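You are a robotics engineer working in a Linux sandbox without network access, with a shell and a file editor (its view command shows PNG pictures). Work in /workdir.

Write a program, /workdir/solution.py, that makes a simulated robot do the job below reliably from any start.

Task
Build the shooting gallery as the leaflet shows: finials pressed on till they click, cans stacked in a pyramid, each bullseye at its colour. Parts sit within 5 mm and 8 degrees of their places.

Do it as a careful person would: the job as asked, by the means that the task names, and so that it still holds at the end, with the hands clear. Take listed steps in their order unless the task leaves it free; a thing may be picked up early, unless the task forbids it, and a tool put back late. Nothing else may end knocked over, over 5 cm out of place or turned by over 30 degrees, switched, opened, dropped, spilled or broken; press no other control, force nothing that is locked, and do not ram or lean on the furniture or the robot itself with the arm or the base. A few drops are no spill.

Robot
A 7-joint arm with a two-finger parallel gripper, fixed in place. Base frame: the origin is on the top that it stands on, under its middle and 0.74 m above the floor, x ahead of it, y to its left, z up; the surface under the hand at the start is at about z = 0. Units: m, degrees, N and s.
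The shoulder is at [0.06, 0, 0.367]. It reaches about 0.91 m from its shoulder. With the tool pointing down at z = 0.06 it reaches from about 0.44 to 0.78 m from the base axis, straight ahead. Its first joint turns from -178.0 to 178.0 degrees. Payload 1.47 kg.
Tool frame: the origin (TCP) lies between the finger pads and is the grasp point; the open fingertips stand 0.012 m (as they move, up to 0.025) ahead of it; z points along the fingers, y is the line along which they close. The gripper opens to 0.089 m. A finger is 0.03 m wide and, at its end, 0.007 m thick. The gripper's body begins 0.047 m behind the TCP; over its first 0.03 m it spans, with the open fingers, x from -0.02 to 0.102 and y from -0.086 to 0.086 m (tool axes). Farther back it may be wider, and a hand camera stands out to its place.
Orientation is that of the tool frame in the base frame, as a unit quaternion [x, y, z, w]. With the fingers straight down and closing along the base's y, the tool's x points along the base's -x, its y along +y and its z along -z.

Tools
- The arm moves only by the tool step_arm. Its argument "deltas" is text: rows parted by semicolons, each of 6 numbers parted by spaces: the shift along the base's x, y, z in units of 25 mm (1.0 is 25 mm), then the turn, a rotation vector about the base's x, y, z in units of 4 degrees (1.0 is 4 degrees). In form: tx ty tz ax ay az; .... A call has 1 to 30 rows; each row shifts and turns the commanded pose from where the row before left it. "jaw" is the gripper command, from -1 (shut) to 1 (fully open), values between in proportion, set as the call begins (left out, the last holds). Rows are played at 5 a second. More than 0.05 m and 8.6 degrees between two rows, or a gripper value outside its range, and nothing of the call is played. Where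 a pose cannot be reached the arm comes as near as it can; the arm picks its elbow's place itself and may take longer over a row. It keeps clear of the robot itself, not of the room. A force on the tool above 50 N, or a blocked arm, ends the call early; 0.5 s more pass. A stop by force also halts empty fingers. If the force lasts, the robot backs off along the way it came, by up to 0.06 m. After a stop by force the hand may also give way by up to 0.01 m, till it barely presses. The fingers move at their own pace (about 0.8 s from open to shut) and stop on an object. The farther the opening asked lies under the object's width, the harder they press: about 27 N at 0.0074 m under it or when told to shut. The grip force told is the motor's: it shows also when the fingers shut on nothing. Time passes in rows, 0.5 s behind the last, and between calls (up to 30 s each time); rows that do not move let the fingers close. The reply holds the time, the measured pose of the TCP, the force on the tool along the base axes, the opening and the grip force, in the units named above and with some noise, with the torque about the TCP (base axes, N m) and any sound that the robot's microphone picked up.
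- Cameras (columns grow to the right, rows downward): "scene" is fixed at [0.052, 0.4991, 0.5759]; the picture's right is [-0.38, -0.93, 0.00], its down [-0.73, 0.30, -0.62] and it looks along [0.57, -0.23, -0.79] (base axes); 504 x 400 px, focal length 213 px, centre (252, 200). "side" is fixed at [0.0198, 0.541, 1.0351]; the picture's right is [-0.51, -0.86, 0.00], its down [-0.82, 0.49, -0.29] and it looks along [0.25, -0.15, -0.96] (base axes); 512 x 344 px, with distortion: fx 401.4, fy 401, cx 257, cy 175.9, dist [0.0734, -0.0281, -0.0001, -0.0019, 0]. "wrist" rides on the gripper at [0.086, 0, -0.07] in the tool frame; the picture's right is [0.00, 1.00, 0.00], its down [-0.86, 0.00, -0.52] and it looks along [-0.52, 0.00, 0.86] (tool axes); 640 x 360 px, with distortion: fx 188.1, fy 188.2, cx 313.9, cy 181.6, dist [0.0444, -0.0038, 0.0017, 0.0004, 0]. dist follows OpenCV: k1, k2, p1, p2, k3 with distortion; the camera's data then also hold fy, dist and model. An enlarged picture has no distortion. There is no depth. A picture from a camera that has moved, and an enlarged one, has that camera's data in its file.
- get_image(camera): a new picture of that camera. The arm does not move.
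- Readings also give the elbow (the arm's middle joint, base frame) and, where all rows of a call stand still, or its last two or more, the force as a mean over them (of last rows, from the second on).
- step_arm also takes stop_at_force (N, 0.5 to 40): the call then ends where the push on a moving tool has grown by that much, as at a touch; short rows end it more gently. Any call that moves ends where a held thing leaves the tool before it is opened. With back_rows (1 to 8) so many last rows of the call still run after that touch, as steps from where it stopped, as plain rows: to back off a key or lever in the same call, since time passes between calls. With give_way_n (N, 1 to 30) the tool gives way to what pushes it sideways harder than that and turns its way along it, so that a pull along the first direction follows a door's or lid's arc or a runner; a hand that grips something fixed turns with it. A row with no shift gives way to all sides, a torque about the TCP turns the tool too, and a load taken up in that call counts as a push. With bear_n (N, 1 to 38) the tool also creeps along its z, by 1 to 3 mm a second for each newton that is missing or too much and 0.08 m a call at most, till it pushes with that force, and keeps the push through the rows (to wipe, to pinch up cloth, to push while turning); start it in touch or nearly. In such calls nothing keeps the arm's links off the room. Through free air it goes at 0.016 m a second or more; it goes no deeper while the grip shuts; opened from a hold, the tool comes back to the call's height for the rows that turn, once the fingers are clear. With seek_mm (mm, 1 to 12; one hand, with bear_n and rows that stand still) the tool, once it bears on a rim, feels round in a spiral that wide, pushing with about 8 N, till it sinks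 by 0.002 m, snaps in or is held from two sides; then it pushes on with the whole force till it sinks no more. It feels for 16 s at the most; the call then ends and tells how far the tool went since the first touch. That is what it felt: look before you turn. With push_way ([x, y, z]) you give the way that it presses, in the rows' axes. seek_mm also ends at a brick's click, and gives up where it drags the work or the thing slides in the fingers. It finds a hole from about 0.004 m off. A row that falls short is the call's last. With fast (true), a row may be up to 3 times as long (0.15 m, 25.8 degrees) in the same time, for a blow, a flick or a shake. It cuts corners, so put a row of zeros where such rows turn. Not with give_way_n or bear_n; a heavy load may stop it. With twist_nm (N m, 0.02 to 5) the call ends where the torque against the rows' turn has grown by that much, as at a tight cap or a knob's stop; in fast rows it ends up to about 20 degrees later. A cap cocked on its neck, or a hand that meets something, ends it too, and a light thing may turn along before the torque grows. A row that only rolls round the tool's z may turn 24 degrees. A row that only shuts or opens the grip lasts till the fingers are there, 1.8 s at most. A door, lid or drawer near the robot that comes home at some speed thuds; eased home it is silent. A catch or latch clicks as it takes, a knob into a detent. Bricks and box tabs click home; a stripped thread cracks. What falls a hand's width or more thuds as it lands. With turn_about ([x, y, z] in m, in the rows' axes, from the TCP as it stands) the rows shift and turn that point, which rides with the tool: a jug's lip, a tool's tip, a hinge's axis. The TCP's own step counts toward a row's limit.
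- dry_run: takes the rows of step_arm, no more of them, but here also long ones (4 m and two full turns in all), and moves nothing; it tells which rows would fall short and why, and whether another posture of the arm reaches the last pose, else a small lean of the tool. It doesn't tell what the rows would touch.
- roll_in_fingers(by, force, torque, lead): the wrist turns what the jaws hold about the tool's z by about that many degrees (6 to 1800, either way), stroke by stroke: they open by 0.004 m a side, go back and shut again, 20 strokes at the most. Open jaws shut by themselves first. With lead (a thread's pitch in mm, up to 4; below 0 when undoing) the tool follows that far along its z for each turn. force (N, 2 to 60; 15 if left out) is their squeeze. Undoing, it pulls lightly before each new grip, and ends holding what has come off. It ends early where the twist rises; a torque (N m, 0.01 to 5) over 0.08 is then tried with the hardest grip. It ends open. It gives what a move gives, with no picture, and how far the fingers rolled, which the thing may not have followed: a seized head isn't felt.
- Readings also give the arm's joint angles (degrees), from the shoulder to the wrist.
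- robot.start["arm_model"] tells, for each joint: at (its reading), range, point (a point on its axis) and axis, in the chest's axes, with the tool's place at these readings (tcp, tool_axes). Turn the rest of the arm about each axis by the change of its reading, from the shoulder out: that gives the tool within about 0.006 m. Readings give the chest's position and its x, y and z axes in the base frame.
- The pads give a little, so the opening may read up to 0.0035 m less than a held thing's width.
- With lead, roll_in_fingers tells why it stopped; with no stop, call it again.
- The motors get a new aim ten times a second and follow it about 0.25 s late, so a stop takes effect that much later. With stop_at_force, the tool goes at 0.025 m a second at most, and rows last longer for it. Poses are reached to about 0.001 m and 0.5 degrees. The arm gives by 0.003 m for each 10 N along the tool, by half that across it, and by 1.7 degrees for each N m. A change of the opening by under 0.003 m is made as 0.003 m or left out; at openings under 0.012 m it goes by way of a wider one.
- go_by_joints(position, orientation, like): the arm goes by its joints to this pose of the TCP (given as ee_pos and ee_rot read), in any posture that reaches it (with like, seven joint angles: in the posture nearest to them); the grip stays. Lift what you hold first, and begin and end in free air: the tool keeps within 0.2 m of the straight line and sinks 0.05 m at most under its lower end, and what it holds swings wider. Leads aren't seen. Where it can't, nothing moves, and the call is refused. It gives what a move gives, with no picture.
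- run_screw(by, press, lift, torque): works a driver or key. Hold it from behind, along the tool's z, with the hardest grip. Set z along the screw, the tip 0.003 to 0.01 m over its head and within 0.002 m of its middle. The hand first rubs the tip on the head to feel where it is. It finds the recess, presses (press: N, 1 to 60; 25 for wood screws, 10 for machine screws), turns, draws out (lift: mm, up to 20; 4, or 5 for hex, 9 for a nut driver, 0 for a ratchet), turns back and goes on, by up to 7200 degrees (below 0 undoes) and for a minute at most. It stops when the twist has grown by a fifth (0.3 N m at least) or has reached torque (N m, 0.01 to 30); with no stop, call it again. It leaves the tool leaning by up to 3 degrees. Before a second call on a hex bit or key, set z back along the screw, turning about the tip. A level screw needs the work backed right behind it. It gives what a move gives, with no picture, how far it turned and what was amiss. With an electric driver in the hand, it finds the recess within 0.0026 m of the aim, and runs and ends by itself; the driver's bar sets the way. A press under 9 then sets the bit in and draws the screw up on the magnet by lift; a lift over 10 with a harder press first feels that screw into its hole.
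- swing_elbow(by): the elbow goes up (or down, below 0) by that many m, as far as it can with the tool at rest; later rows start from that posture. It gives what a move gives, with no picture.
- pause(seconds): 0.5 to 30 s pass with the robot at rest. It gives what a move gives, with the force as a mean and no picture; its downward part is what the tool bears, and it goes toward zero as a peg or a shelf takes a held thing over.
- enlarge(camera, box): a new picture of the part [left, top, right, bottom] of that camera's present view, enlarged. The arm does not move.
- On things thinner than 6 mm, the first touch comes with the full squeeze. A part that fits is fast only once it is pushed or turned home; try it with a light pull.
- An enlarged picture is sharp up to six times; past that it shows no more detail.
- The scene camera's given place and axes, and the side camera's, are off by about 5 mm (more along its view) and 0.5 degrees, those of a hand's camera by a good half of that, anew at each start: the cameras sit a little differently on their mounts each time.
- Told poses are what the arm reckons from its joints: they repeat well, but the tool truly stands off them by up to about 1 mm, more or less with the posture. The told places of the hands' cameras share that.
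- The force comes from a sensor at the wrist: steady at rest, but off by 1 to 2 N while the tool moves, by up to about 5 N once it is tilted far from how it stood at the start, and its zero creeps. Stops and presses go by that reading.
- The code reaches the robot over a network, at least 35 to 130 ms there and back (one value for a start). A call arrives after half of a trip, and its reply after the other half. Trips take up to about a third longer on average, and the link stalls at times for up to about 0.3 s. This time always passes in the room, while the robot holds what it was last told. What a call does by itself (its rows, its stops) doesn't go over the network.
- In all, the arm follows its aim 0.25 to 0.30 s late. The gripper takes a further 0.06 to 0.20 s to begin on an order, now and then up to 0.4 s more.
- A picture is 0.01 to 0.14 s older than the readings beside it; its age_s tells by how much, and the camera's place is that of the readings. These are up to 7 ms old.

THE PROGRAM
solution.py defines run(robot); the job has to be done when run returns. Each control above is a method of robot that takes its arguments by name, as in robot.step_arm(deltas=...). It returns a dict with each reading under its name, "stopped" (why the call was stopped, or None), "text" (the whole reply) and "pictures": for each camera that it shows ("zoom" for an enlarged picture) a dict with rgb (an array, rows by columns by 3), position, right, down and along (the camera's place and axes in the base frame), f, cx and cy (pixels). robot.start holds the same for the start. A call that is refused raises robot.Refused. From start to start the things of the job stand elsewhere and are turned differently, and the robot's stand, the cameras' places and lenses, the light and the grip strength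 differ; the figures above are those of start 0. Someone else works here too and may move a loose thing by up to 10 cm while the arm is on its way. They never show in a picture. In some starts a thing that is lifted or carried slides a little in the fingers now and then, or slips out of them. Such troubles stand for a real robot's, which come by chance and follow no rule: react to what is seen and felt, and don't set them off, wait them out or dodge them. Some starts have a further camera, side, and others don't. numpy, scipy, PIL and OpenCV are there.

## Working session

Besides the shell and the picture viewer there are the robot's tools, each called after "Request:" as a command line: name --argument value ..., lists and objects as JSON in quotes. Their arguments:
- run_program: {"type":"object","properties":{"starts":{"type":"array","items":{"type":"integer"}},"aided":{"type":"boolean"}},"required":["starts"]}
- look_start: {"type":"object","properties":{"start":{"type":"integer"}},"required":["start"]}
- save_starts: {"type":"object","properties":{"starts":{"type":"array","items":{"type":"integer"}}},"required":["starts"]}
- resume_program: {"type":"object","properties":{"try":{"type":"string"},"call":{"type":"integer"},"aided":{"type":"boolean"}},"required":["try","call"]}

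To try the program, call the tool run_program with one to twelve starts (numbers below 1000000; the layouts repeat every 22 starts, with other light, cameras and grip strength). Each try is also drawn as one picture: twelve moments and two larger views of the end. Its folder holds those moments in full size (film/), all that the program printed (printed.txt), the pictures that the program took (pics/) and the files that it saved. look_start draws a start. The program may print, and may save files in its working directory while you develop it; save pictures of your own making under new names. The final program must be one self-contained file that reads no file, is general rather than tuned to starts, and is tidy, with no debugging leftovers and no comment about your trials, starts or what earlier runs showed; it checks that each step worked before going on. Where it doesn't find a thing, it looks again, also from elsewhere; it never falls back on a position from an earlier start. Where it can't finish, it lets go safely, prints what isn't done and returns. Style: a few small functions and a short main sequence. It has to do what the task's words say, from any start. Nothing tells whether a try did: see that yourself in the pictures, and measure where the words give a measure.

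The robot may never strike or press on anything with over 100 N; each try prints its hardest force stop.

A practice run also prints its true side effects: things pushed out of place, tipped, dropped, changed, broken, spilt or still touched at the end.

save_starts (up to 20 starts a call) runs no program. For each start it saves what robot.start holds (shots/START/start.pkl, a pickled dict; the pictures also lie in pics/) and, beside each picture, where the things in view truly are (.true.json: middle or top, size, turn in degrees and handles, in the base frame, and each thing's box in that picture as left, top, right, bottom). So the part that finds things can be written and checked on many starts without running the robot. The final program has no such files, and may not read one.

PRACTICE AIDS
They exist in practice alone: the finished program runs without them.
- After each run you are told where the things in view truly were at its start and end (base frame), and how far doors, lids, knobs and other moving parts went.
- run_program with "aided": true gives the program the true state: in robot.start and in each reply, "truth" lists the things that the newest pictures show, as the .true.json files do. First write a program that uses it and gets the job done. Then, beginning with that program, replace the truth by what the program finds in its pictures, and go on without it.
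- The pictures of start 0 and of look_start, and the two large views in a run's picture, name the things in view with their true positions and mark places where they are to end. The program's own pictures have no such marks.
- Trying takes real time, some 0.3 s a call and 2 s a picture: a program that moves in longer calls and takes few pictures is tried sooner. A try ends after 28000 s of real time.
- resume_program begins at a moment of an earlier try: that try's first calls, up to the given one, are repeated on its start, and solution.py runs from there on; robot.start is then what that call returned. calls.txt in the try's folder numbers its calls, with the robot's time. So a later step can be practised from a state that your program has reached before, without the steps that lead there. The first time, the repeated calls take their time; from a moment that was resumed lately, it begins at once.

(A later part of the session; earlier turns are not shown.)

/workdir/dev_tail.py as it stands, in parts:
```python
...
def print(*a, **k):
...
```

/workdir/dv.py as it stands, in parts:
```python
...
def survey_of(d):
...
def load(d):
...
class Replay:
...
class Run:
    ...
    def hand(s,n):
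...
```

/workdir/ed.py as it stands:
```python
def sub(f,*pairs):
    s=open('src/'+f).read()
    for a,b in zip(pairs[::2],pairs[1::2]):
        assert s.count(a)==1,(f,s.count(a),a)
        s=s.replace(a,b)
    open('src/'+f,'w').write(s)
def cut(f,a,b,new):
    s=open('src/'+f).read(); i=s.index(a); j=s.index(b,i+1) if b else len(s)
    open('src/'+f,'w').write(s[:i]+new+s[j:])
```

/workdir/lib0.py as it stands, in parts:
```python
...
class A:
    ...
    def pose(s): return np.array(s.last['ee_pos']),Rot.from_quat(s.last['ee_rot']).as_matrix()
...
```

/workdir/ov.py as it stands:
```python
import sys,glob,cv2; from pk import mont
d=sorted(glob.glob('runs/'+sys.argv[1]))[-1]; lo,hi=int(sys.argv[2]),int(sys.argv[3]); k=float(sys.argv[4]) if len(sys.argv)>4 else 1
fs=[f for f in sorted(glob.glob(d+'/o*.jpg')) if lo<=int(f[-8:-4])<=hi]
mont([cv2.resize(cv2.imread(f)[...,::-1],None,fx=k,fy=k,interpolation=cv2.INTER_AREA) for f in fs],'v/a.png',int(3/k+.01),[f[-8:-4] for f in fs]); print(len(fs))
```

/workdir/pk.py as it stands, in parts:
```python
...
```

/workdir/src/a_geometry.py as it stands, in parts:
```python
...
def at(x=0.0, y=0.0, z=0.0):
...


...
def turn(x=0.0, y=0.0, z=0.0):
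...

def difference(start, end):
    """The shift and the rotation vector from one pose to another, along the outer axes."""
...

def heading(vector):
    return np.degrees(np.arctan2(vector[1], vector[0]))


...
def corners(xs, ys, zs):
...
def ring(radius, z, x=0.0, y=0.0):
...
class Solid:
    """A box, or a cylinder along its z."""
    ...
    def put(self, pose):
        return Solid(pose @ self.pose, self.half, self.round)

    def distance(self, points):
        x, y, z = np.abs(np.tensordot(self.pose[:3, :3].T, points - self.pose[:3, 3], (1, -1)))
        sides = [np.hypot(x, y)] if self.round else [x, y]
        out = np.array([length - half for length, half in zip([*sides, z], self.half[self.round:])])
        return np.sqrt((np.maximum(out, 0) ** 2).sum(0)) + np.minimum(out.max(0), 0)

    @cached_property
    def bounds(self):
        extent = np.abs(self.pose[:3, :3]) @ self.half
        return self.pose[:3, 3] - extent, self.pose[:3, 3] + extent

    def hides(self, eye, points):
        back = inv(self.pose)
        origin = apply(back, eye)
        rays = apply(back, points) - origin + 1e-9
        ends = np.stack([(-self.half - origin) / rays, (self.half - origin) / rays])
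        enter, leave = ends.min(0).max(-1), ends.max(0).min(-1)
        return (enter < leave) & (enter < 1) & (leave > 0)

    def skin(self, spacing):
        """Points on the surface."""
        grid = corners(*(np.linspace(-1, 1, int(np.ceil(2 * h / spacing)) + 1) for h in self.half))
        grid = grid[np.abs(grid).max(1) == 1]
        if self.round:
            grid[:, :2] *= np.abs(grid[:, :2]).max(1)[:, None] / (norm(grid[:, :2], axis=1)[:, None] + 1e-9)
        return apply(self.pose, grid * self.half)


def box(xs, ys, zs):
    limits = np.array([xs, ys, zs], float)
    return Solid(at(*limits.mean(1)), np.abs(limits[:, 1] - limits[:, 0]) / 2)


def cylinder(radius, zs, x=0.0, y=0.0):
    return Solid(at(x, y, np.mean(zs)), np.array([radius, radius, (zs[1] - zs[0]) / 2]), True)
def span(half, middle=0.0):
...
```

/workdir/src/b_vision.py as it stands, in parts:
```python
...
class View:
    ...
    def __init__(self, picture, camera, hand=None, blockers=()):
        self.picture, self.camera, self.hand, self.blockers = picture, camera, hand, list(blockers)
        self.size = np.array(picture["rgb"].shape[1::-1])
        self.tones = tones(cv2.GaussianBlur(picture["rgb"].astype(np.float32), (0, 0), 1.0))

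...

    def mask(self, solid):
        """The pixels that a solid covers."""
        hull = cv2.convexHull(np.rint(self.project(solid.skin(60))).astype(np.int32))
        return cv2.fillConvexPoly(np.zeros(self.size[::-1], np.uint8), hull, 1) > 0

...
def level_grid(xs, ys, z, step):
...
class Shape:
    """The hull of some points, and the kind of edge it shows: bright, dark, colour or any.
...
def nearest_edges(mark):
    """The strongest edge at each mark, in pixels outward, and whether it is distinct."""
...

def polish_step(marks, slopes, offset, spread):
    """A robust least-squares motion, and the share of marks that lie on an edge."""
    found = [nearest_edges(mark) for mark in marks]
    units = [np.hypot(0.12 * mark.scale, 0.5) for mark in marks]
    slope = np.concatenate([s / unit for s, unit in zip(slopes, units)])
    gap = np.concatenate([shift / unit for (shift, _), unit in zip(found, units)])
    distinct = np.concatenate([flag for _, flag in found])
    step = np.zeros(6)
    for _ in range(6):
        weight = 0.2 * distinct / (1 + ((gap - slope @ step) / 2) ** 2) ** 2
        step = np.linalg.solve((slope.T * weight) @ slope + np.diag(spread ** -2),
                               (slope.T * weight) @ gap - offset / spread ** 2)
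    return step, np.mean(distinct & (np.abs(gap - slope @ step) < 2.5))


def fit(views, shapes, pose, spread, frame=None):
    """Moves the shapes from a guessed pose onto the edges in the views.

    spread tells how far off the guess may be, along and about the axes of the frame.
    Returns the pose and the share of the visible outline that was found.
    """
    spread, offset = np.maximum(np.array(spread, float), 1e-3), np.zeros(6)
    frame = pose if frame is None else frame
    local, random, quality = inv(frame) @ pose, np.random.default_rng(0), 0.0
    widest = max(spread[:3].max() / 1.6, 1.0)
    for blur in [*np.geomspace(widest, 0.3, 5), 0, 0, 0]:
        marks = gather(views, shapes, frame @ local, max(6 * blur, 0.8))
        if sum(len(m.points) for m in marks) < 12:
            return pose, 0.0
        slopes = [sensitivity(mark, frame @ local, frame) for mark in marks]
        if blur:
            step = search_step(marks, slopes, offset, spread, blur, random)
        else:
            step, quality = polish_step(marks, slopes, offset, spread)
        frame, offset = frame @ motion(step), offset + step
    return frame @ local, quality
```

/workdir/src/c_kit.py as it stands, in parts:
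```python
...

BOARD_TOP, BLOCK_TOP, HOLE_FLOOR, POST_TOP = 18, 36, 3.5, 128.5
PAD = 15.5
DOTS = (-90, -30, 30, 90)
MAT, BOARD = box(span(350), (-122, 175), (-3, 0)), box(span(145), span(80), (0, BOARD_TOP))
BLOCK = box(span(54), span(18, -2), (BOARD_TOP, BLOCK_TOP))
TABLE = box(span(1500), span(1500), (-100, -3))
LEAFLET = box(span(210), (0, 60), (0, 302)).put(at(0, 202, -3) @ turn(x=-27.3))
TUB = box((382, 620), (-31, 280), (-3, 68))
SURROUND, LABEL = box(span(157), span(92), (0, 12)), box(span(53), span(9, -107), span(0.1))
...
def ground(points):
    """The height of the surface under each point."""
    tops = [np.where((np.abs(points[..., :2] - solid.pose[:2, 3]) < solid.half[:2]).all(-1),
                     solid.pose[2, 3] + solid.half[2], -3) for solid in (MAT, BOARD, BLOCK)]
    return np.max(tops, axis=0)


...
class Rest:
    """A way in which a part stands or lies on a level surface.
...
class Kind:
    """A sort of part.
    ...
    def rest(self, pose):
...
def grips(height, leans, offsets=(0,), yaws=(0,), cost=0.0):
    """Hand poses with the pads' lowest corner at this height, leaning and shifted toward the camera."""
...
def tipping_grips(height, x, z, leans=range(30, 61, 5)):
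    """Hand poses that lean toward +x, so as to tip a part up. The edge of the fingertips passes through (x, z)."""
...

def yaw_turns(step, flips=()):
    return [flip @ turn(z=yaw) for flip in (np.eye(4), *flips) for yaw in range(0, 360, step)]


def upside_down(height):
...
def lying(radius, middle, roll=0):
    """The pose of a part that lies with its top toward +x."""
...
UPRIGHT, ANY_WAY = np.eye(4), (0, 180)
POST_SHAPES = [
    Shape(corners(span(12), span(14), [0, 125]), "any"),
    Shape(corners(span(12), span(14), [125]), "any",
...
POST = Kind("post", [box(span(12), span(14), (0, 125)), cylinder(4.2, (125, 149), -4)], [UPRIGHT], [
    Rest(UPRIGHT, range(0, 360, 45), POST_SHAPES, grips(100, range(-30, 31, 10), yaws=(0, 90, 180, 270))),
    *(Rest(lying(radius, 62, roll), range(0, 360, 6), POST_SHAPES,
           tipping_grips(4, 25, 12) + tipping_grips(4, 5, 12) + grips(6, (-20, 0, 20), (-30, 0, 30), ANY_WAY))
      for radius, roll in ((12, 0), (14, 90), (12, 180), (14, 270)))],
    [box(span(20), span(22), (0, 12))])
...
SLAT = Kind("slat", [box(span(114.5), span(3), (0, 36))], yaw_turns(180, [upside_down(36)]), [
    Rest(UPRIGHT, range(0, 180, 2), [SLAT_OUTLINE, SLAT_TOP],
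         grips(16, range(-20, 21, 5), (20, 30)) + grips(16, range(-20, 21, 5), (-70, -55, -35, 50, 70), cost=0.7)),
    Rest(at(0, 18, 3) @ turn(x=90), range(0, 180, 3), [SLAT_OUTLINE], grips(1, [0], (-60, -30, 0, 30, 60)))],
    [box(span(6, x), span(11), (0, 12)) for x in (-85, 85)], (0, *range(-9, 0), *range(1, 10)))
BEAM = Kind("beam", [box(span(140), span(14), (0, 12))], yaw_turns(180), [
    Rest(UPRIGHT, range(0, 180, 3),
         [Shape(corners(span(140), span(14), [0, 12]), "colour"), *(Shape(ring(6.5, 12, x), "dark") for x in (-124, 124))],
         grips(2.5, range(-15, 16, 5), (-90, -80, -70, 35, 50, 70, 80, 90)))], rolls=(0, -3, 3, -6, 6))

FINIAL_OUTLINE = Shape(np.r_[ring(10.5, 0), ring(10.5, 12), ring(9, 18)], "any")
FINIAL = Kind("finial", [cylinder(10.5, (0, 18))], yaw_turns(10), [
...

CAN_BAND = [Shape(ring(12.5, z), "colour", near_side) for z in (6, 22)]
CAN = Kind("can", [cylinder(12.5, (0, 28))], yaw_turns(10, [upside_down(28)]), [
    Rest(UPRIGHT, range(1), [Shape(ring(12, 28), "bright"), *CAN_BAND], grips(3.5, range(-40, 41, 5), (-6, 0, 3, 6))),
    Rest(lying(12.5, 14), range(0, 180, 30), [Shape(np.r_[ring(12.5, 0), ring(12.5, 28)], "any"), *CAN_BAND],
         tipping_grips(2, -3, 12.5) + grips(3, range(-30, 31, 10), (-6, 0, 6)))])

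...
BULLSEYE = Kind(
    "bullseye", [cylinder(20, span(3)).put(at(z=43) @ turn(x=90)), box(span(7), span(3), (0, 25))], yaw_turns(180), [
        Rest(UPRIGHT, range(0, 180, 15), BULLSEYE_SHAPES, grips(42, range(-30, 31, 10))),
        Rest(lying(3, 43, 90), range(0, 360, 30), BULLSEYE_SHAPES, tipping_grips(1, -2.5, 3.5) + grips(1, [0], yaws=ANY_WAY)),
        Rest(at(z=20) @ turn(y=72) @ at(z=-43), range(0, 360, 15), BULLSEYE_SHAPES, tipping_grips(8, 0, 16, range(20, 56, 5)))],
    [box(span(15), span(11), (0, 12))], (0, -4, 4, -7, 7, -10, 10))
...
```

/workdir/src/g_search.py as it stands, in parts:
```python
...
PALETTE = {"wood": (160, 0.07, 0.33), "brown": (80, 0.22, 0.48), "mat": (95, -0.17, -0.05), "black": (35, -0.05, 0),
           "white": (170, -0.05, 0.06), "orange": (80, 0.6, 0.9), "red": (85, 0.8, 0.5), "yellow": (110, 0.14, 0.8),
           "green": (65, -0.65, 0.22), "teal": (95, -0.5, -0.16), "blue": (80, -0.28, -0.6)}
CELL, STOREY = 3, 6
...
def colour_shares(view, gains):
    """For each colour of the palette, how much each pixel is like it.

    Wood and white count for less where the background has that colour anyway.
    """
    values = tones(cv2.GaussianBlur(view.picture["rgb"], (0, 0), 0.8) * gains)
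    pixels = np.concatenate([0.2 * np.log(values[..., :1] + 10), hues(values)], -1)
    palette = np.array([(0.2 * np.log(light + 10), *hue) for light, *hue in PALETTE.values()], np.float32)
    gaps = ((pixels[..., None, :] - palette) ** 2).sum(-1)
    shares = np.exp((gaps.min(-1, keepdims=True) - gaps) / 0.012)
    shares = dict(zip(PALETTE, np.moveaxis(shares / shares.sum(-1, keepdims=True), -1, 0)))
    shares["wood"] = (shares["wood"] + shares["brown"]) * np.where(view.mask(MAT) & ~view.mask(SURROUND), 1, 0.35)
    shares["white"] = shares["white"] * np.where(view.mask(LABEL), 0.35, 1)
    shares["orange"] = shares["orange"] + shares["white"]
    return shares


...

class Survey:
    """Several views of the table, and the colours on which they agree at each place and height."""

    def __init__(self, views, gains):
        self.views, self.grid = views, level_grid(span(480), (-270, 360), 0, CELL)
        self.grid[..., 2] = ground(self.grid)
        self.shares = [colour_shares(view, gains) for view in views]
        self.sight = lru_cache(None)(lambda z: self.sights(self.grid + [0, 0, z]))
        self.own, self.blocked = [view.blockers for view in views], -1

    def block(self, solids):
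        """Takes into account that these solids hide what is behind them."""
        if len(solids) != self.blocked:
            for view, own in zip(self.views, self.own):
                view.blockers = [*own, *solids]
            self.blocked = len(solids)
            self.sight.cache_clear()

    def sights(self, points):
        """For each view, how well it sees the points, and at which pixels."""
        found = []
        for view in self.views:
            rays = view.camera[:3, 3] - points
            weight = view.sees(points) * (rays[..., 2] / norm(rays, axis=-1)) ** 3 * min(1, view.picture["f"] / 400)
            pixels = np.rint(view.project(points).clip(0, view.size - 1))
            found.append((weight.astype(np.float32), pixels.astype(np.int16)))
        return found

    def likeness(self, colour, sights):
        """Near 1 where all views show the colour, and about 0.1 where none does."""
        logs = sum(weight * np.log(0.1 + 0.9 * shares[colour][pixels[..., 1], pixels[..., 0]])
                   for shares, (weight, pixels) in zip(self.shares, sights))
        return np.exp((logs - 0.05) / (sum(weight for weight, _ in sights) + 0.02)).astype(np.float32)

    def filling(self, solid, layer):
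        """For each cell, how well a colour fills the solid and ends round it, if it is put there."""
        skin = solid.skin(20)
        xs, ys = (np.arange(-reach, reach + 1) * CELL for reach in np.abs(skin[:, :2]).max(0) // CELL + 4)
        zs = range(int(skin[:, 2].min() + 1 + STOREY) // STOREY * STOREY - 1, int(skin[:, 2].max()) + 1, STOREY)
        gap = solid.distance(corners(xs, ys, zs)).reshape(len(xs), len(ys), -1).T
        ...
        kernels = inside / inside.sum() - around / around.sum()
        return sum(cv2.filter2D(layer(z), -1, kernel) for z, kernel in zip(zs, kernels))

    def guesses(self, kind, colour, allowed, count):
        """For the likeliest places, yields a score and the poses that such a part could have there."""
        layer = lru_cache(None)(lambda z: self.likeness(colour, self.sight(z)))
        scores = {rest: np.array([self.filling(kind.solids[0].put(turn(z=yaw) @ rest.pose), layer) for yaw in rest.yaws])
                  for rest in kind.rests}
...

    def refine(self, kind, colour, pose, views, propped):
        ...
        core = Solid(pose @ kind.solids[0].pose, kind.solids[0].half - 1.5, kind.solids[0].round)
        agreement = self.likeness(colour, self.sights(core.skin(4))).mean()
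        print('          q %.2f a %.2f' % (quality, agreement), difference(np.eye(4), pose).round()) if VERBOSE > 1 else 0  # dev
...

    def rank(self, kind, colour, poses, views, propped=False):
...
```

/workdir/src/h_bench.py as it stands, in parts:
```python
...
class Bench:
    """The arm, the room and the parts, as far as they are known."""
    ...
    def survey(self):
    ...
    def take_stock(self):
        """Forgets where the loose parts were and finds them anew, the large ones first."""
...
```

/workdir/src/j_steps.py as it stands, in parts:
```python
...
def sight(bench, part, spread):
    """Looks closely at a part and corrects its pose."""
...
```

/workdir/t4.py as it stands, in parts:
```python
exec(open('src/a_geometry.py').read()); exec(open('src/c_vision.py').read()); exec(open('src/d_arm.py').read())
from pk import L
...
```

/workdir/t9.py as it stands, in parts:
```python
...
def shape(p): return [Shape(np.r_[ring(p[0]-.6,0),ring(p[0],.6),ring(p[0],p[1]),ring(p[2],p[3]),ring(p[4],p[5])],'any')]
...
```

View /workdir/v/a.png

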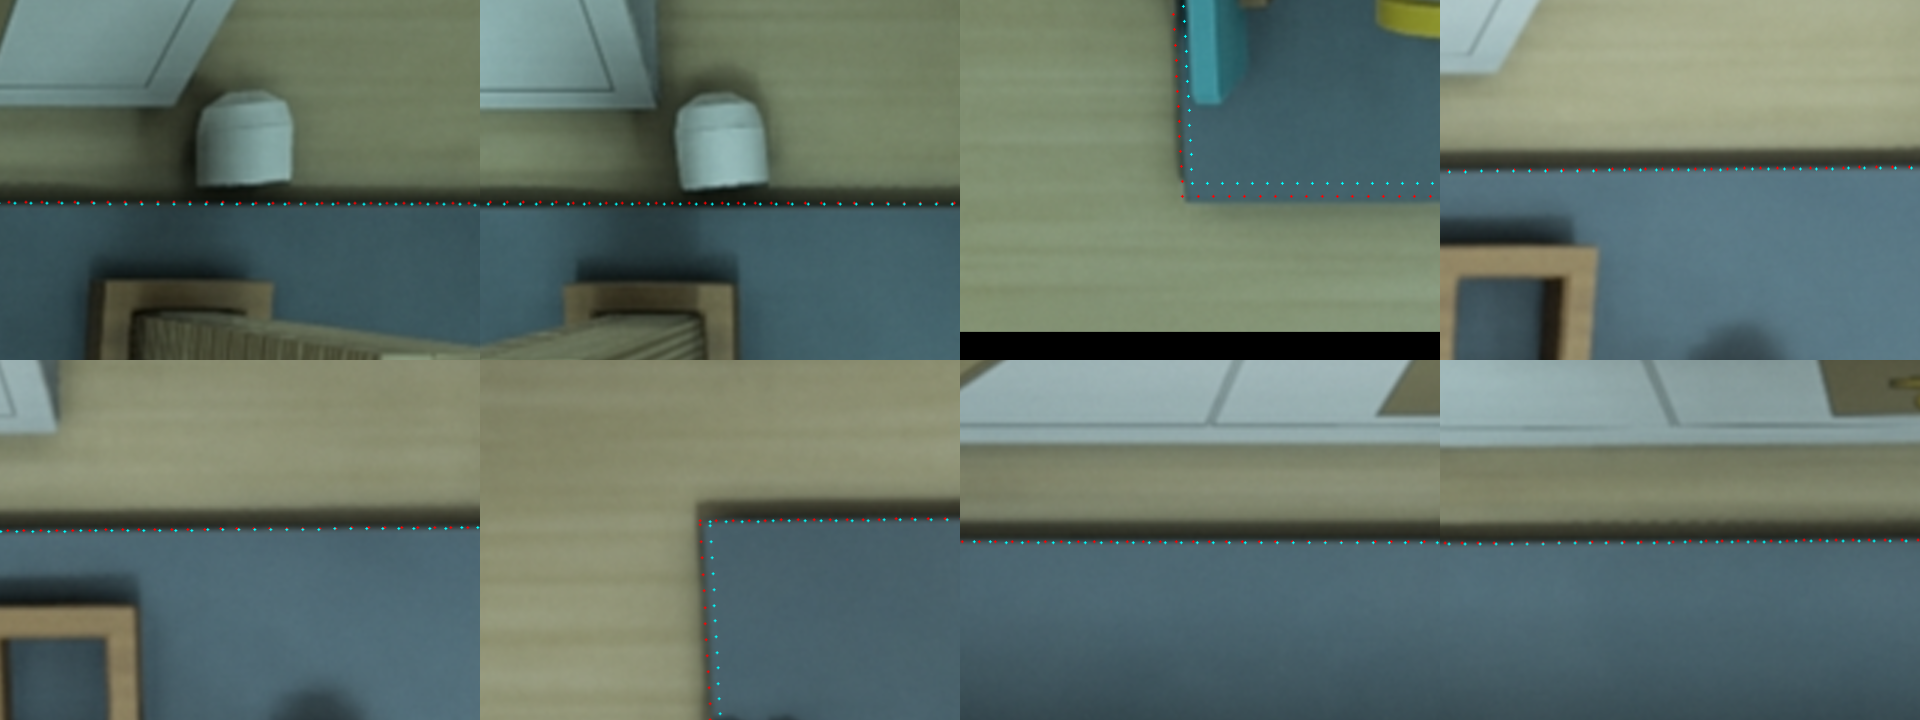

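```bash
cd /workdir; grep -v 'sighting\|travel\|lined\|find' runs/013_start5/log.txt | awk -F'[][]' '($2>=89 && $2<242)' | cut -c1-190;  grep -v 'sighting\|travel\|lined\|find' runs/013_start4/log.txt | awk -F'[][]' '($2>=104 && $2<203)' | grep 'RES\|plan\|hand' | cut -c1-190; python3 ov.py 013_start5 112 182 0.5
```

```text
[89] sight post [-0.37  0.07 -1.38 -0.02  0.21 -0.09] 0.81 []
[89] RESULT post wood [-0.54 -0.03 -1.39 -0.02  0.21 -0.09]
[89] plan slat green rest 0 cost 0.7 grip [ 20.1   0.   18.2   0.  -10.    0. ] pick [ 20. 122.  18.] yaw 0 tilt 10 roll 0 442 seat
[94] sight slat [-0.45  0.24  0.17 -0.   -0.    0.05] 0.86 []
[100] closed 6.1 [-0.2  -0.7  -0.18] [-0.6, 0.1, 0.4] [-0.03, -0.03, -0.04] 22.3
[101] lifted 6.1 [-0.3, -0.1, -0.5] [-0.01, -0.06, 0.01]
[104] in hand [ 1.43  0.18 -8.47 -0.18 -3.28 -0.04] 0.88 0.94
[109] lowered [ 0.01 -0.29 -2.72  0.27 -0.05  0.01] [-0.2, 0.0, -0.1] [0.02, -0.07, -0.02] 6.1 False
[113] sight slat [-0.   -0.16 -1.38  0.27 -0.03 -0.11] 0.97 []
[113] RESULT slat green [-0.   -0.16 -1.38  0.27 -0.03 -0.11]
[113] plan slat teal rest 0 cost 0.6 grip [20.   0.  15.5  0.   0.   0. ] pick [-335.   44.   16.] yaw 90 tilt 0 roll 0 305 seat
[118] sight slat [-0.56 -0.13  0.57  0.    0.    0.01] 0.77 []
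[121] closed 6.1 [-0.13  0.26  0.08] [-0.2, -0.4, -0.1] [0.04, -0.02, 0.0] 22.2
[122] lifted 6.1 [-0.2, -0.5, -0.2] [0.07, -0.04, 0.0]
[125] in hand [  0.46   0.01 -16.27   0.09  -1.24   0.06] 0.77 0.88
[129] lowered [-0.52  1.19  0.25 -0.45 -0.23  0.05] [-0.6, -0.1, 1.0] [0.06, 0.04, -0.01] 6.1 True
[133] sight slat [ 0.07  0.06  6.33 -0.37 -0.71 -0.02] 0.98 []
[133] RESULT slat teal [ 0.07  0.06  6.33 -0.37 -0.71 -0.02]
[133] plan slat teal rest 0 cost 0.6 grip [20.   0.  16.8  0.  -5.   0. ] pick [20. 54. 77.] yaw 0 tilt 6 roll 0 395 seat
[138] sight slat [ 0.   -0.   -0.17 -0.    0.    0.02] 0.97 []
[144] closed 6.1 [-0.03  0.65 -0.05] [0.0, -0.2, 0.1] [-0.01, -0.01, 0.0] 21.9
[145] lifted 6.1 [-0.1, -0.2, -0.4] [0.02, -0.02, 0.02]
[148] in hand [ 1.61 -0.11 -5.8   0.02 -0.31  0.08] 0.82 0.85
[151] lowered [ 0.88  0.78  0.89  0.16 -0.46  0.18] [-0.4, 0.1, 0.5] [-0.04, -0.06, 0.02] 6.1 True
[155] sight slat [-0.05 -0.08  5.45 -0.37 -0.69  0.11] 1.0 []
[155] RESULT slat teal [-0.05 -0.08  5.45 -0.37 -0.69  0.11]
[155] plan slat teal rest 0 cost 0.6 grip [20.   0.  16.8  0.  -5.   0. ] pick [20. 54. 77.] yaw 0 tilt 6 roll 0 395 seat
[160] sight slat [-0.   -0.02  0.08  0.   -0.   -0.01] 0.97 []
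[166] closed 6.1 [-0.71 -0.11 -0.63] [0.2, -0.2, 0.0] [0.0, -0.05, 0.01] 21.7
[167] lifted 6.1 [-0.1, 0.0, -0.3] [-0.02, -0.01, 0.01]
[170] in hand [ 0.86 -0.07 -5.37  0.01 -0.75  0.03] 0.81 0.85
[174] lowered [ 1.34  0.89  0.64  0.01 -0.84 -0.29] [-0.2, -0.1, 0.6] [0.06, 0.03, 0.02] 6.1 True
[178] sight slat [ 0.07 -0.02  7.13 -0.43 -0.11 -0.01] 0.92 []
[178] RESULT slat teal [ 0.07 -0.02  7.13 -0.43 -0.11 -0.01]
[178] plan slat teal rest 0 cost 0.6 grip [20.   0.  16.8  0.  -5.   0. ] pick [20. 54. 78.] yaw 0 tilt 5 roll 0 397 seat
[183] sight slat [ 0.    0.3  -0.15  0.   -0.   -0.06] 0.96 []
[186] closed 6.1 [-0.44  0.04  0.02] [0.0, -0.2, 0.0] [0.02, -0.02, 0.02] 22.7
[187] lifted 6.1 [0.2, -0.2, -0.2] [0.02, 0.04, 0.01]
[190] in hand [ 0.25 -0.15 -6.04  0.03 -0.45  0.11] 0.82 0.82
[193] lowered [ 0.36  1.31  0.96  0.04 -0.28  0.05] [-0.5, -0.2, 0.5] [0.04, -0.01, 0.03] 6.1 True
[197] sight slat [ 0.05  0.38  6.85 -0.21 -0.35  0.01] 0.96 []
[197] RESULT slat teal [ 0.05  0.38  6.85 -0.21 -0.35  0.01]
[197] plan slat teal rest 0 cost 0.6 grip [20.   0.  16.8  0.  -5.   0. ] pick [20. 54. 78.] yaw 0 tilt 5 roll 0 396 seat
[202] sight slat [ 0.   -0.01 -0.2  -0.    0.    0.01] 0.95 []
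[208] closed 6.1 [-0.07 -0.22  0.35] [-0.2, -0.1, -0.1] [0.0, 0.0, 0.02] 22.5
[209] lifted 6.1 [-0.2, 0.0, -0.1] [-0.01, -0.02, 0.01]
[212] in hand [ 1.56 -0.06 -6.26  0.01 -0.78  0.05] 0.83 0.86
[216] lowered [ 0.63  0.56  0.4  -0.1  -0.3  -0.38] [-0.1, -0.4, 0.4] [-0.02, -0.06, 0.02] 6.1 True
[220] sight slat [-0.02  0.17  3.03 -0.29  0.2  -0.28] 0.94 []
[220] RESULT slat teal [-0.02  0.17  3.03 -0.29  0.2  -0.28]
[220] plan slat blue rest 0 cost 0.5 grip [20.   0.  15.5  0.   0.   0. ] pick [ 20. 162.  16.] yaw 0 tilt 0 roll 0 500 seat
[225] sight slat [ 0.15  0.37  0.14  0.   -0.    0.03] 0.94 []
[231] closed 6.1 [-0.35  0.68  0.13] [0.2, 0.0, 0.3] [-0.02, 0.01, 0.01] 22.0
[232] lifted 6.1 [0.0, -0.4, -0.3] [0.04, 0.0, 0.0]
[235] in hand [ 1.14  0.03 -2.77 -0.01 -1.7   0.02] 0.86 0.87
[237] lowered [ 0.62  0.54 -1.47  0.04 -0.31 -0.1 ] [-1.0, 0.4, 3.2] [-0.2, -0.24, -0.01] 6.1 False
[241] sight slat [ 0.   -0.1   1.84  0.2   0.54  0.08] 0.98 []
[241] RESULT slat blue [ 0.   -0.1   1.84  0.2   0.54  0.08]
[241] plan beam red rest 0 cost 1.7 grip [-70.   0.   5.   0. -10.   0.] pick [335. -47.   4.] yaw 90 tilt 10 roll 0 623 seat
[104] RESULT post wood [ 0.36 -1.1  -1.54 -0.32  0.01  0.44]
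[104] plan slat green rest 0 cost 0.7 grip [-20.1   0.   18.2  15.7  -0.  179.3] pick [-20. 122.  18.] yaw 180 tilt 10 roll 0 480 seat
[120] in hand [-0.68 -0.   -2.94  0.01  1.29  0.06] 0.83 0.85
[126] RESULT slat green [ 0.    0.25 -0.49 -0.45 -0.24  0.  ]
[126] plan slat teal rest 0 cost 1.4 grip [-20.2   0.   20.8  31.3  -0.  177.3] pick [-334.   46.   22.] yaw 90 tilt 20 roll 0 701 seat
[143] in hand [-0.69  0.06  1.26  0.01  0.76  0.05] 0.78 0.78
[152] RESULT slat teal [-0.03  0.34  4.73 -0.34  0.12 -0.01]
[152] plan slat teal rest 0 cost 0.6 grip [-20.    0.   16.8   7.9  -0.  179.8] pick [-20.  54.  76.] yaw 180 tilt 5 roll 0 443 seat
[167] in hand [ 0.58  0.05 -1.22 -0.01  1.15  0.05] 0.81 0.83
[176] RESULT slat teal [-0.    0.48  2.62 -0.59 -0.24 -0.07]
[176] plan slat blue rest 0 cost 0.4 grip [-20.    0.   15.5   0.    0.  180. ] pick [-20. 162.  15.] yaw -180 tilt 0 roll 0 540 seat
[188] in hand [-0.53  0.04  0.03 -0.01  0.55  0.04] 0.87 0.87
[197] RESULT slat blue [ 0.    0.12  1.36 -0.21 -0.71  0.29]
[197] plan beam red rest 0 cost 4.6 grip [ 80.   -0.    5.  -15.7   0.  179.3] pick [336. -53.   5.] yaw 90 tilt 10 roll -3 247 seat
[202] plan beam red rest 0 cost 4.6 grip [-35.    0.    2.3   0.    0.  180. ] pick [335.  57.   3.] yaw 90 tilt 6 roll -6 308 seat
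21
```

View /workdir/v/a.png

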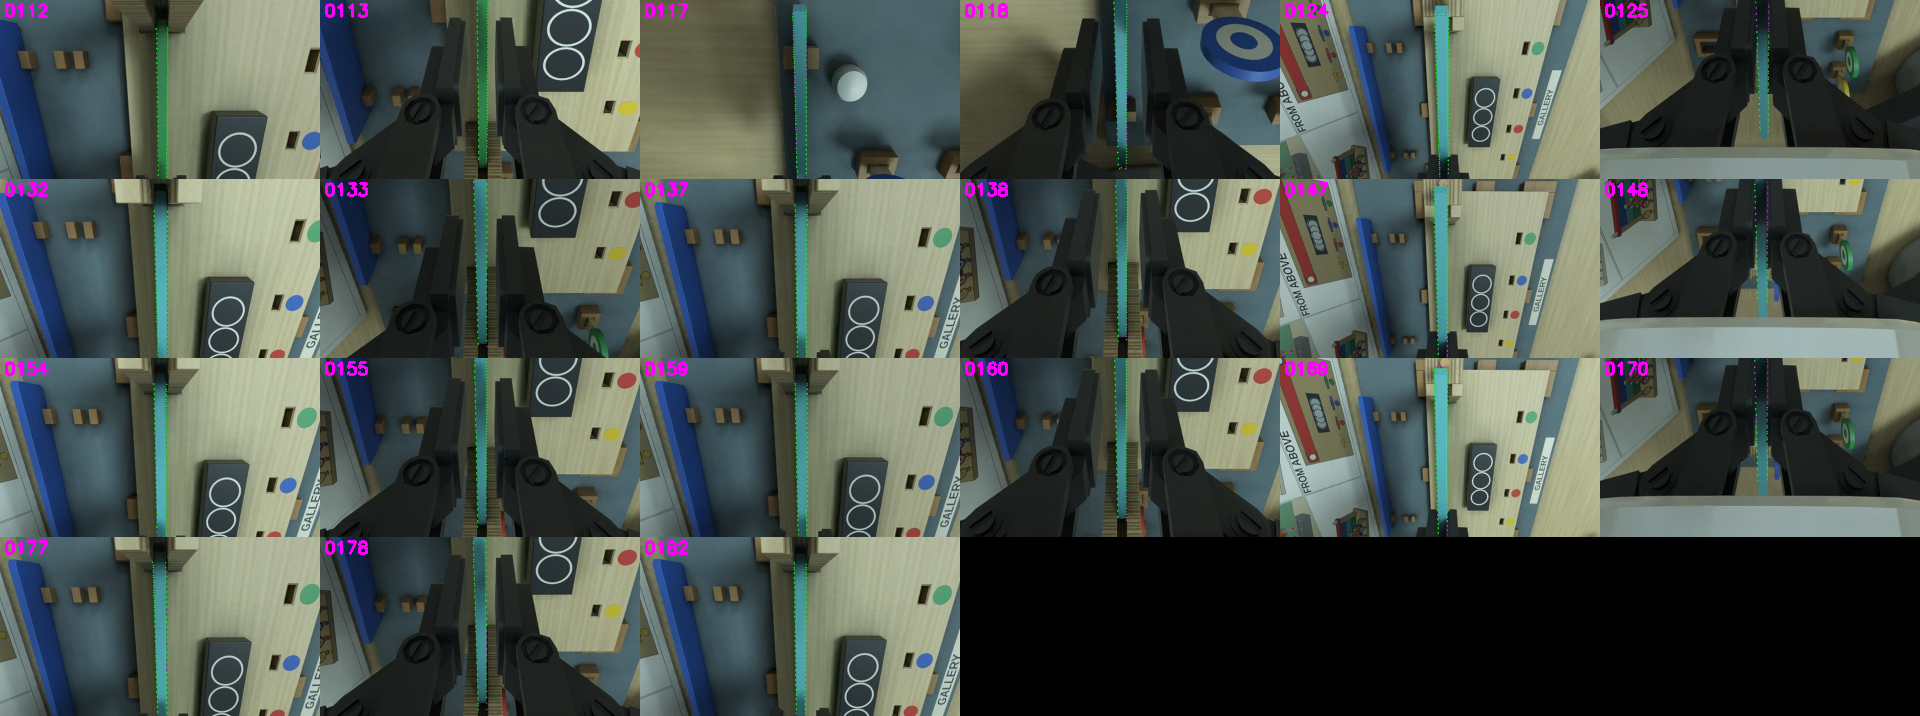

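```bash
cd /workdir; python3 - <<'EOF'
from ed import *
cut('a_geometry.py','    def distance(self, points):','    def skin(','''    def local(self, points):
        """The points' x, y and z in the solid's own frame."""
        return np.tensordot(self.pose[:3, :3].T, points - self.pose[:3, 3], (1, -1))

    def distance(self, points):
        x, y, z = np.abs(self.local(points))
        sides = [np.hypot(x, y)] if self.round else [x, y]
        out = np.array([length - half for length, half in zip([*sides, z], self.half[self.round:])])
        return np.sqrt((np.maximum(out, 0) ** 2).sum(0)) + np.minimum(out.max(0), 0)

    def hides(self, eye, points):
        enter, leave = 0, 1
        for origin, ends, half in zip(self.local(eye), self.local(points), self.half):
            near, far = (np.array([[-half], [half]]) - origin) / (ends - origin + 1e-9)
            enter, leave = np.maximum(enter, np.minimum(near, far)), np.minimum(leave, np.maximum(near, far))
        return enter < leave

    @cached_property
    def bounds(self):
        extent = np.abs(self.pose[:3, :3]) @ self.half
        return self.pose[:3, 3] - extent, self.pose[:3, 3] + extent

''')
cut('b_vision.py','        self.tones = tones(','    def mask(','''
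    @cached_property
    def tones(self):
        return tones(cv2.GaussianBlur(self.picture["rgb"].astype(np.float32), (0, 0), 1.0))

    def project(self, points, camera=None):
        lens = self.picture
        x, y, depth = Solid(self.camera if camera is None else camera, None).local(points)
        x, y = np.clip(np.array([x, y]) / np.maximum(depth, 1), -3, 3)
        if "dist" in lens:
            k1, k2, p1, p2, _ = lens["dist"]
            r = x * x + y * y
            gain = 1 + k1 * r + k2 * r * r
            x, y = x * gain + 2 * p1 * x * y + p2 * (r + 2 * x * x), y * gain + 2 * p2 * x * y + p1 * (r + 2 * y * y)
        return np.stack([lens["cx"] + lens["f"] * x - 0.5, lens["cy"] + lens.get("fy", lens["f"]) * y - 0.5], -1)

    def scale(self, points):
        """Pixels per mm at these points."""
        return self.picture["f"] / np.maximum((points - self.camera[:3, 3]) @ self.camera[:3, 2], 1)

    def sees(self, points):
        columns, rows = np.moveaxis(self.project(points), -1, 0)
        seen = (columns > 3) & (columns < self.size[0] - 4) & (rows > 3) & (rows < self.size[1] - 4)
        inside = points[seen]
        seen[seen] = ~np.any([solid.hides(self.camera[:3, 3], inside) for solid in self.blockers], axis=0)
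        return seen

''')
sub('a_geometry.py','''    def local(self, points):
        """The points' x, y and z in the solid's own frame."""
        return np.tensordot(self.pose[:3, :3].T, points - self.pose[:3, 3], (1, -1))

''','','np.abs(self.local(points))','np.abs(coordinates(self.pose, points))','zip(self.local(eye), self.local(points), self.half)','zip(coordinates(self.pose, eye), coordinates(self.pose, points), self.half)',
'def heading(vector):','''def coordinates(frame, points):
    """The points' x, y and z in a frame, as three arrays."""
    points = np.asarray(points, float)
    return (frame[:3, :3].T @ (points.reshape(-1, 3).T - frame[:3, 3:])).reshape(3, *points.shape[:-1])


def heading(vector):''')
sub('b_vision.py','Solid(self.camera if camera is None else camera, None).local(points)','coordinates(self.camera if camera is None else camera, points)')
cut('g_search.py','class Survey:','    def filling(','''class Survey:
    """Several views of the table, and the colours on which they agree at each place and height."""

    def __init__(self, views, gains):
        self.views, self.grid = views, level_grid(span(480), (-270, 360), 0, CELL)
        self.grid[..., 2] = ground(self.grid)
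        self.doubts = [np.dstack([(-100 * np.log(0.1 + 0.9 * share)).round().astype(np.uint8)
                                  for share in colour_shares(view, gains).values()]) for view in views]
        self.own, self.blocked, self.layers = [view.blockers for view in views], -1, {}

    def block(self, solids):
        """Takes into account that these solids hide what is behind them."""
        if len(solids) != self.blocked:
            for view, own in zip(self.views, self.own):
                view.blockers = [*own, *solids]
            self.blocked, self.layers = len(solids), {}

    def likeness(self, points):
        """For each colour: near 1 where all views show it, and about 0.1 where none does."""
        logs, weights = np.full((len(points), len(PALETTE)), 5, np.float32), np.full(len(points), 0.02, np.float32)
        for view, doubt in zip(self.views, self.doubts):
            seen = np.flatnonzero(view.sees(points))
            x, y, z = (view.camera[:3, 3] - points[seen]).T
            weight = ((z / np.sqrt(x * x + y * y + z * z)) ** 3 * min(1, view.picture["f"] / 400)).astype(np.float32)
            columns, rows = np.rint(view.project(points[seen])).astype(int).T
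            logs[seen] += weight[:, None] * doubt[rows, columns]
            weights[seen] += weight
        return dict(zip(PALETTE, np.exp(-logs.T / weights / 100).astype(np.float16)))

    def layer(self, colour, z):
        if z not in self.layers:
            self.layers[z] = self.likeness(self.grid.reshape(-1, 3) + [0, 0, z])
        return self.layers[z][colour].reshape(self.grid.shape[:2]).astype(np.float32)

''')
sub('g_search.py','def filling(self, solid, layer):','def filling(self, solid, colour):','cv2.filter2D(layer(z), -1, kernel)','cv2.filter2D(self.layer(colour, z), -1, kernel)',
'''        layer = lru_cache(None)(lambda z: self.likeness(colour, self.sight(z)))
''','','rest.pose), layer) for','rest.pose), colour) for','self.likeness(colour, self.sights(core.skin(4))).mean()','float(self.likeness(core.skin(4))[colour].mean())',
'''    gaps = ((pixels[..., None, :] - palette) ** 2).sum(-1)
    shares = np.exp((gaps.min(-1, keepdims=True) - gaps) / 0.012)
    shares = dict(zip(PALETTE, np.moveaxis(shares / shares.sum(-1, keepdims=True), -1, 0)))
''','''    gaps = (palette ** 2).sum(1)[:, None, None] - 2 * np.tensordot(palette, pixels, (1, 2))
    shares = np.exp((gaps.min(0) - gaps) / 0.012)
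    shares = dict(zip(PALETTE, shares / shares.sum(0)))
''')
sub('c_kit.py','18, 36, 3.5, 128.5','18, 36, 3, 128','''MAT, BOARD = box(span(350), (-122, 175), (-3, 0)), box''','''MAT, BOARD = box(span(351), (-124, 176), (TABLE_TOP, 0)), box''','(-100, -3))','(-100, TABLE_TOP))',
'box(span(210), (0, 60), (0, 302)).put(at(0, 202, -3) @','box(span(211), (0, 60), (0, 311)).put(at(0, 197, TABLE_TOP) @','(-31, 280), (-3, 68))','(-31, 280), (TABLE_TOP, 68))','solid.half[2], -3) for','solid.half[2], TABLE_TOP) for',
'BOARD_TOP, BLOCK_TOP, HOLE_FLOOR, POST_TOP = ','TABLE_TOP, BOARD_TOP, BLOCK_TOP, HOLE_FLOOR, POST_TOP = -11, ',
'Shape(corners(span(12), span(14), [0, 125]), "any"),','Shape(np.r_[corners(span(11), span(13), [0]), corners(span(12), span(14), [1, 125])], "any"),',
'grips(100, range(-30, 31, 10), yaws','grips(90, range(-30, 31, 10), yaws',
'''         grips(16, range(-20, 21, 5), (20, 30)) + grips(16, range(-20, 21, 5), (-70, -55, -35, 50, 70), cost=0.7)),''',
'''         [grip for height, cost in ((6, 0), (16, 0.8)) for offsets, extra in (((20, 30), 0), ((-70, -55, -35, 50, 70), 0.7))
          for grip in grips(height, range(-20, 21, 5), offsets, cost=cost + extra)]),''',
'Shape(ring(12, 28), "bright")','Shape(ring(12, 28), "any")')
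cut('c_kit.py','FINIAL_OUTLINE =','CAN_BAND =','''FINIAL_OUTLINE = Shape(np.concatenate([ring(*size) for size in ((9.9, 0), (10.5, 0.6), (10.5, 13), (9, 18), (4.5, 21))]), "any")
FINIAL = Kind("finial", [cylinder(10.5, (0, 20))], yaw_turns(10), [
    Rest(UPRIGHT, range(1), [Shape(ring(9, 18), "any", near_side), FINIAL_OUTLINE],
         grips(3, range(-35, 36, 5), (-6, 0, 6)) + grips(6, range(-20, 21, 10), (-6, 0, 6), cost=0.5)),
    Rest(lying(10.5, 10), range(0, 360, 45), [FINIAL_OUTLINE], tipping_grips(1.5, -4, 10.5) + pinches(-3.5, 10.5)),
    Rest(upside_down(21), range(1), [Shape(ring(9.9, 0), "any"), Shape(ring(5, 0), "dark"), FINIAL_OUTLINE],
         tipping_grips(1.5, 0, 12) + pinches(0, 14))])

''')
sub('c_kit.py','tipping_grips(2, -3, 12.5) + grips(3, range(-30, 31, 10), (-6, 0, 6)))','tipping_grips(2, -3, 12.5) + pinches(0, 12.5))','def yaw_turns(','''def pinches(x, z):
    """Hand poses that have the point (x, z) well between the pads."""
    return [(at(x, 0, z) @ turn(y=lean) @ at(-spot, 0, -depth) @ turn(z=yaw), abs(lean) / 40 + abs(spot) / 15 + 5 / depth)
            for lean, spot, depth, yaw in product(range(-50, 51, 10), (-11, -6, 0, 6, 11), (3.5, 7), (0, 180))]


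def yaw_turns(''')
EOF
cat > t5.py <<'EOF'
from dv import *
import dv,resource
class A: pass
dv.VERBOSE=sys.argv.count('-v')
for d in sys.argv[1:]:
    if d[0]=='-': continue
    f=d if d.endswith('.pkl') else d+'/survey.pkl'
    V,k,m=survey_of(f); t=time.time(); print(d)
    a=A(); a.kit=k; a.shoulder=[1]; b=Bench(a,V[7]); b.survey=lambda: Survey(V,b.gains); b.inspect=lambda s,k,c,p: (print('  INSPECT',k.name,p[0][:3,3].round()),s.rank(k,c,p,s.views))[1]; b.take_stock(); print(len(b.parts),round(time.time()-t),'s',resource.getrusage(0).ru_maxrss//1000,'MB')
EOF
python3 -m cProfile -s tottime t5.py runs/013_start8 | cut -c1-160 | head -48
```

```text
runs/013_start8
find beam red 0.92 rest 0 [336.  25.  -1.  -0.   0.  90.]  rivals 0
find slat blue 0.76 rest 0 [ -0. 162.   0.   0.   0.  -0.]  rivals 0
find slat green 0.79 rest 0 [  0. 122.   1.   0.   0.  -0.]  rivals 0
find slat teal 0.71 rest 0 [-335.   24.   -0.   -0.   -0.   90.] 1:0.30 rivals 0
find post wood 0.81 rest 0 [-210.  135.   -0.    0.   -0.    0.] 0:0.81 0:0.81 0:0.69 rivals 1
find post wood 0.82 rest 0 [ 210.  135.    0.    0.    0. -180.] 0:0.82 0:0.82 0:0.71 rivals 1
find bullseye blue 0.62 rest 0 [-275.   36.    0.   -0.   -0.   -1.]  rivals 0
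find bullseye green 0.68 rest 0 [-202.  -65.   -0.    0.    0.   -1.]  rivals 0
find bullseye red 0.62 rest 0 [-203.   35.    0.   -0.    0.    0.]  rivals 0
find bullseye yellow 0.70 rest 0 [-275.  -65.    0.   -0.    0.   -1.]  rivals 0
find can orange 0.94 rest 0 [187. -36.   1.  -0.  -0.  -0.] 1:0.31 1:0.29 1:0.29 rivals 0
find can orange 0.89 rest 0 [154. 114.   0.   0.   0.   0.] 1:0.36 1:0.36 1:0.36 rivals 0
find can orange 0.88 rest 0 [220.  37.   1.  -0.  -0.  -0.] 1:0.33 1:0.30 1:0.24 rivals 0
find can orange 0.92 rest 0 [275.  18.   1.  -0.  -0.  -0.] 1:0.32 1:0.32 1:0.31 rivals 0
find can orange 0.95 rest 0 [203. -80.   1.  -0.  -0.  -0.] 1:0.35 1:0.29 1:0.28 rivals 0
find can orange 0.93 rest 0 [269. -80.   1.  -0.  -0.  -0.] 1:0.35 1:0.31 1:0.24 rivals 0
find finial white 0.89 rest 1 [-276.  189.  -11.    0.   -0.   94.] 1:0.87 1:0.67 1:0.59 rivals 2
find finial white 1.00 rest 1 [226. 189. -11.   0.  -0.  95.] 1:1.00 1:0.69 1:0.67 rivals 1
18 39 s 289 MB
         11018074 function calls (10989165 primitive calls) in 39.769 seconds

   Ordered by: internal time

   ncalls  tottime  percall  cumtime  percall filename:lineno(function)
     4018   11.890    0.003   11.890    0.003 {filter2D}
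   185575    5.464    0.000    8.324    0.000 <string>:106(hides)
   463348    3.009    0.000    3.357    0.000 <string>:63(coordinates)
   782106    1.802    0.000    1.802    0.000 {built-in method numpy.array}
    87259    1.329    0.000    3.017    0.000 <string>:173(project)
    81171    1.186    0.000    1.186    0.000 {built-in method scipy.ndimage._nd_image.geometric_transform}
      132    1.157    0.009    5.822    0.044 <string>:886(likeness)
      980    1.135    0.001    2.108    0.002 <string>:295(search_step)
    50239    0.760    0.000    0.760    0.000 {method 'astype' of 'numpy.ndarray' objects}
     2253    0.644    0.000    1.866    0.001 <string>:81(corners)
    12441    0.643    0.000   10.224    0.001 <string>:188(sees)
    89096    0.587    0.000    0.587    0.000 {method 'reduce' of 'numpy.ufunc' objects}
    59488    0.534    0.000    0.759    0.000 <string>:37(motion)
     9520    0.480    0.000    7.476    0.001 <string>:234(outline)
   114318    0.468    0.000    0.542    0.000 shape_base.py:380(stack)
   134251    0.445    0.000    0.465    0.000 _methods.py:98(_clip)
   111964    0.436    0.000    0.457    0.000 <string>:59(apply)
     9019    0.429    0.000    3.428    0.000 <string>:254(edge_strength)
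   936041    0.272    0.000    0.272    0.000 {method 'reshape' of 'numpy.ndarray' objects}
     9019    0.262    0.000    2.551    0.000 <string>:279(sensitivity)
       17    0.253    0.015    0.437    0.026 <string>:844(colour_shares)
    81171    0.249    0.000    2.145    0.000 _interpolation.py:374(map_coordinates)
   804719    0.242    0.000    0.242    0.000 {built-in method numpy.asarray}
```

```bash
cd /workdir; mkdir -p /tmp/rp data; cat > rp.py <<'EOF'
# replay a run with its own solution.py and record the priors of the in-hand fits
import sys,os,pickle,gc; from dv import Replay
d=os.path.abspath(sys.argv[1]); G={}; exec(open(d+'/solution.py').read(),G); R=Replay(d); out=[]
aim=G['aim']
def hook(bench,part,held,seat):
    i=R.i; rec=dict(kind=part.kind.name,held=held.copy(),seat=seat.pose.copy(),first=i+1); out.append(rec)
    try: return aim(bench,part,held,seat)
    finally: rec['last']=R.i; gc.collect()
G['aim']=hook; G['_shot']=lambda *a:0; os.chdir('/tmp/rp')
G['run'](R); pickle.dump(out,open('/workdir/data/'+os.path.basename(d)+'.pkl','wb')); print(len(out))
EOF
(timeout 560 python3 rp.py runs/013_start0 2>&1 | tail -n 3)
```

```text
[475] The shooting gallery is built.
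calls 475 pictures 126 real s 110
22
```

```bash
cd /workdir; python3 - <<'EOF'
from ed import *
cut('b_vision.py','def polish_step(','def fit(','''def polish_step(marks, slopes, offset, spread):
    """A robust least-squares motion, and the share of marks that lie on an edge.

    Blur makes outlines swell or shrink a little, so that is solved for as well.
    """
    found = [nearest_edges(mark) for mark in marks]
    units = [np.hypot(0.12 * mark.scale, 0.5) for mark in marks]
    slope = np.concatenate([np.c_[s, np.ones(len(s))] / unit for s, unit in zip(slopes, units)])
    gap = np.concatenate([shift / unit for (shift, _), unit in zip(found, units)])
    distinct = np.concatenate([flag for _, flag in found])
    step, offset, spread = np.zeros(7), np.r_[offset, 0], np.r_[spread, SWELL]
    for _ in range(6):
        weight = 0.2 * distinct / (1 + ((gap - slope @ step) / 2) ** 2) ** 2
        step = np.linalg.solve((slope.T * weight) @ slope + np.diag(spread ** -2),
                               (slope.T * weight) @ gap - offset / spread ** 2)
    return step[:6], np.mean(distinct & (np.abs(gap - slope @ step) < 2.5))


SWELL = 0.4


''')
EOF
cat > t11.py <<'EOF'
from dv import *
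import dv
K={k.name:k for k in (POST,SLAT,BEAM,FINIAL,CAN,BULLSEYE)}
for d in sys.argv[1:]:
  R=Run('runs/'+d); last=None
  for rec in pickle.load(open(f'data/{d}.pkl','rb')):
    if last is not None and np.allclose(last,rec['seat']): continue
    last=rec['seat']
    k=K[rec['kind']]; V=[R.view(n) for n in range(rec['first'],rec['last']+1)]; hand=V[0].hand; s='%-8s'%k.name
    for sw in (0.001,0.4):
        dv.SWELL=sw
        for sp in ([2.5,.3,2.5,.3,3,.3],[7,.5,7,1,10,1])[:1+(sw>.1)]:
            P,q=fit(V,k.rest(rec['seat']).shapes,hand@rec['held'],sp,hand@at(z=8)); e=difference(hand@rec['held'],P)
            s+=' | %5.1f %5.1f %5.1f %5.1f q%.2f'%(*e[:3],norm(e[3:]),q)
    print(s)
EOF
python3 t11.py 013_start0
```

```text
post     |   0.8   0.4  -1.1   0.2 q0.90 |   0.4   0.4  -0.6   0.2 q0.90 |   0.4   0.5  -0.6   0.2 q0.89
post     |   0.2  -0.2  -0.5   0.4 q0.92 |   0.2   0.2   0.2   0.2 q0.92 |   0.2   0.2   0.2   0.2 q0.92
slat     |  -0.1   0.0  -0.3   1.4 q0.88 |   0.0   0.0   0.3   1.3 q0.88 |   0.1   0.0   0.3   1.6 q0.88
slat     |   2.3   0.1   0.6   2.3 q0.82 |   1.9   0.2   1.0   2.2 q0.81 |   1.8   0.1  -0.5   1.2 q0.85
slat     |   0.1   0.0  -0.7   0.1 q0.88 |   0.1   0.0  -0.4   0.1 q0.88 |   0.1   0.0  -0.7   0.1 q0.89
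beam     |   0.1  -0.1  -0.8   0.3 q0.79 |   0.1  -0.1  -0.7   0.2 q0.79 |  -1.0  -0.4   1.2   1.1 q0.86
finial   |   0.0   0.2  -0.4   0.3 q0.82 |   0.0   0.2  -0.4   0.3 q0.82 |   0.0   0.2  -0.4   0.3 q0.82
finial   |  -0.4   0.6   0.6   0.1 q0.90 |  -0.4   0.6   0.7   0.1 q0.91 |  -0.5   0.6   0.7   0.1 q0.92
can      |  -0.1   0.0  -0.2   0.2 q0.96 |  -0.1  -0.0  -0.2   0.2 q0.97 |  -0.1  -0.0  -0.2   0.3 q0.96
can      |   0.4   0.1  -0.1   0.7 q0.99 |   0.4   0.1  -0.1   0.7 q0.99 |   0.4  -0.0  -0.1   0.8 q0.98
can      |   0.3   0.3  -0.1   0.9 q0.99 |   0.3   0.3  -0.1   0.9 q0.99 |   0.2   0.4  -0.1   1.0 q0.99
can      |   0.0  -0.7  -1.1   0.1 q0.65 |   0.0  -0.9  -1.2   0.2 q0.63 |  -0.1  -1.2  -1.3   0.4 q0.64
can      |   0.2   0.2   0.1   0.2 q0.96 |   0.2   0.2   0.1   0.2 q0.96 |   0.2   0.3   0.1   0.4 q0.96
can      |   0.0   0.1  -0.2   0.2 q0.89 |   0.0   0.1  -0.2   0.2 q0.89 |   0.1   0.1  -0.2   0.3 q0.87
bullseye |   1.7  -0.0  -1.3   0.9 q0.67 |   1.7  -0.0  -1.3   0.9 q0.66 |   1.8  -0.1  -1.5   0.8 q0.68
bullseye |   1.8  -0.0  -1.1   1.0 q0.78 |   1.7  -0.0  -1.0   1.0 q0.79 |   1.8  -0.0  -1.1   0.9 q0.78
bullseye |  -2.5  -0.1   0.1   2.9 q0.74 |  -2.6  -0.1   0.1   2.9 q0.77 |  -2.6   0.8   0.1   3.1 q0.79
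bullseye |  -2.5  -0.1  -0.5   3.5 q0.76 |  -2.7  -0.1  -0.4   3.5 q0.82 |   0.8  -0.3  -0.6   1.1 q0.81
```

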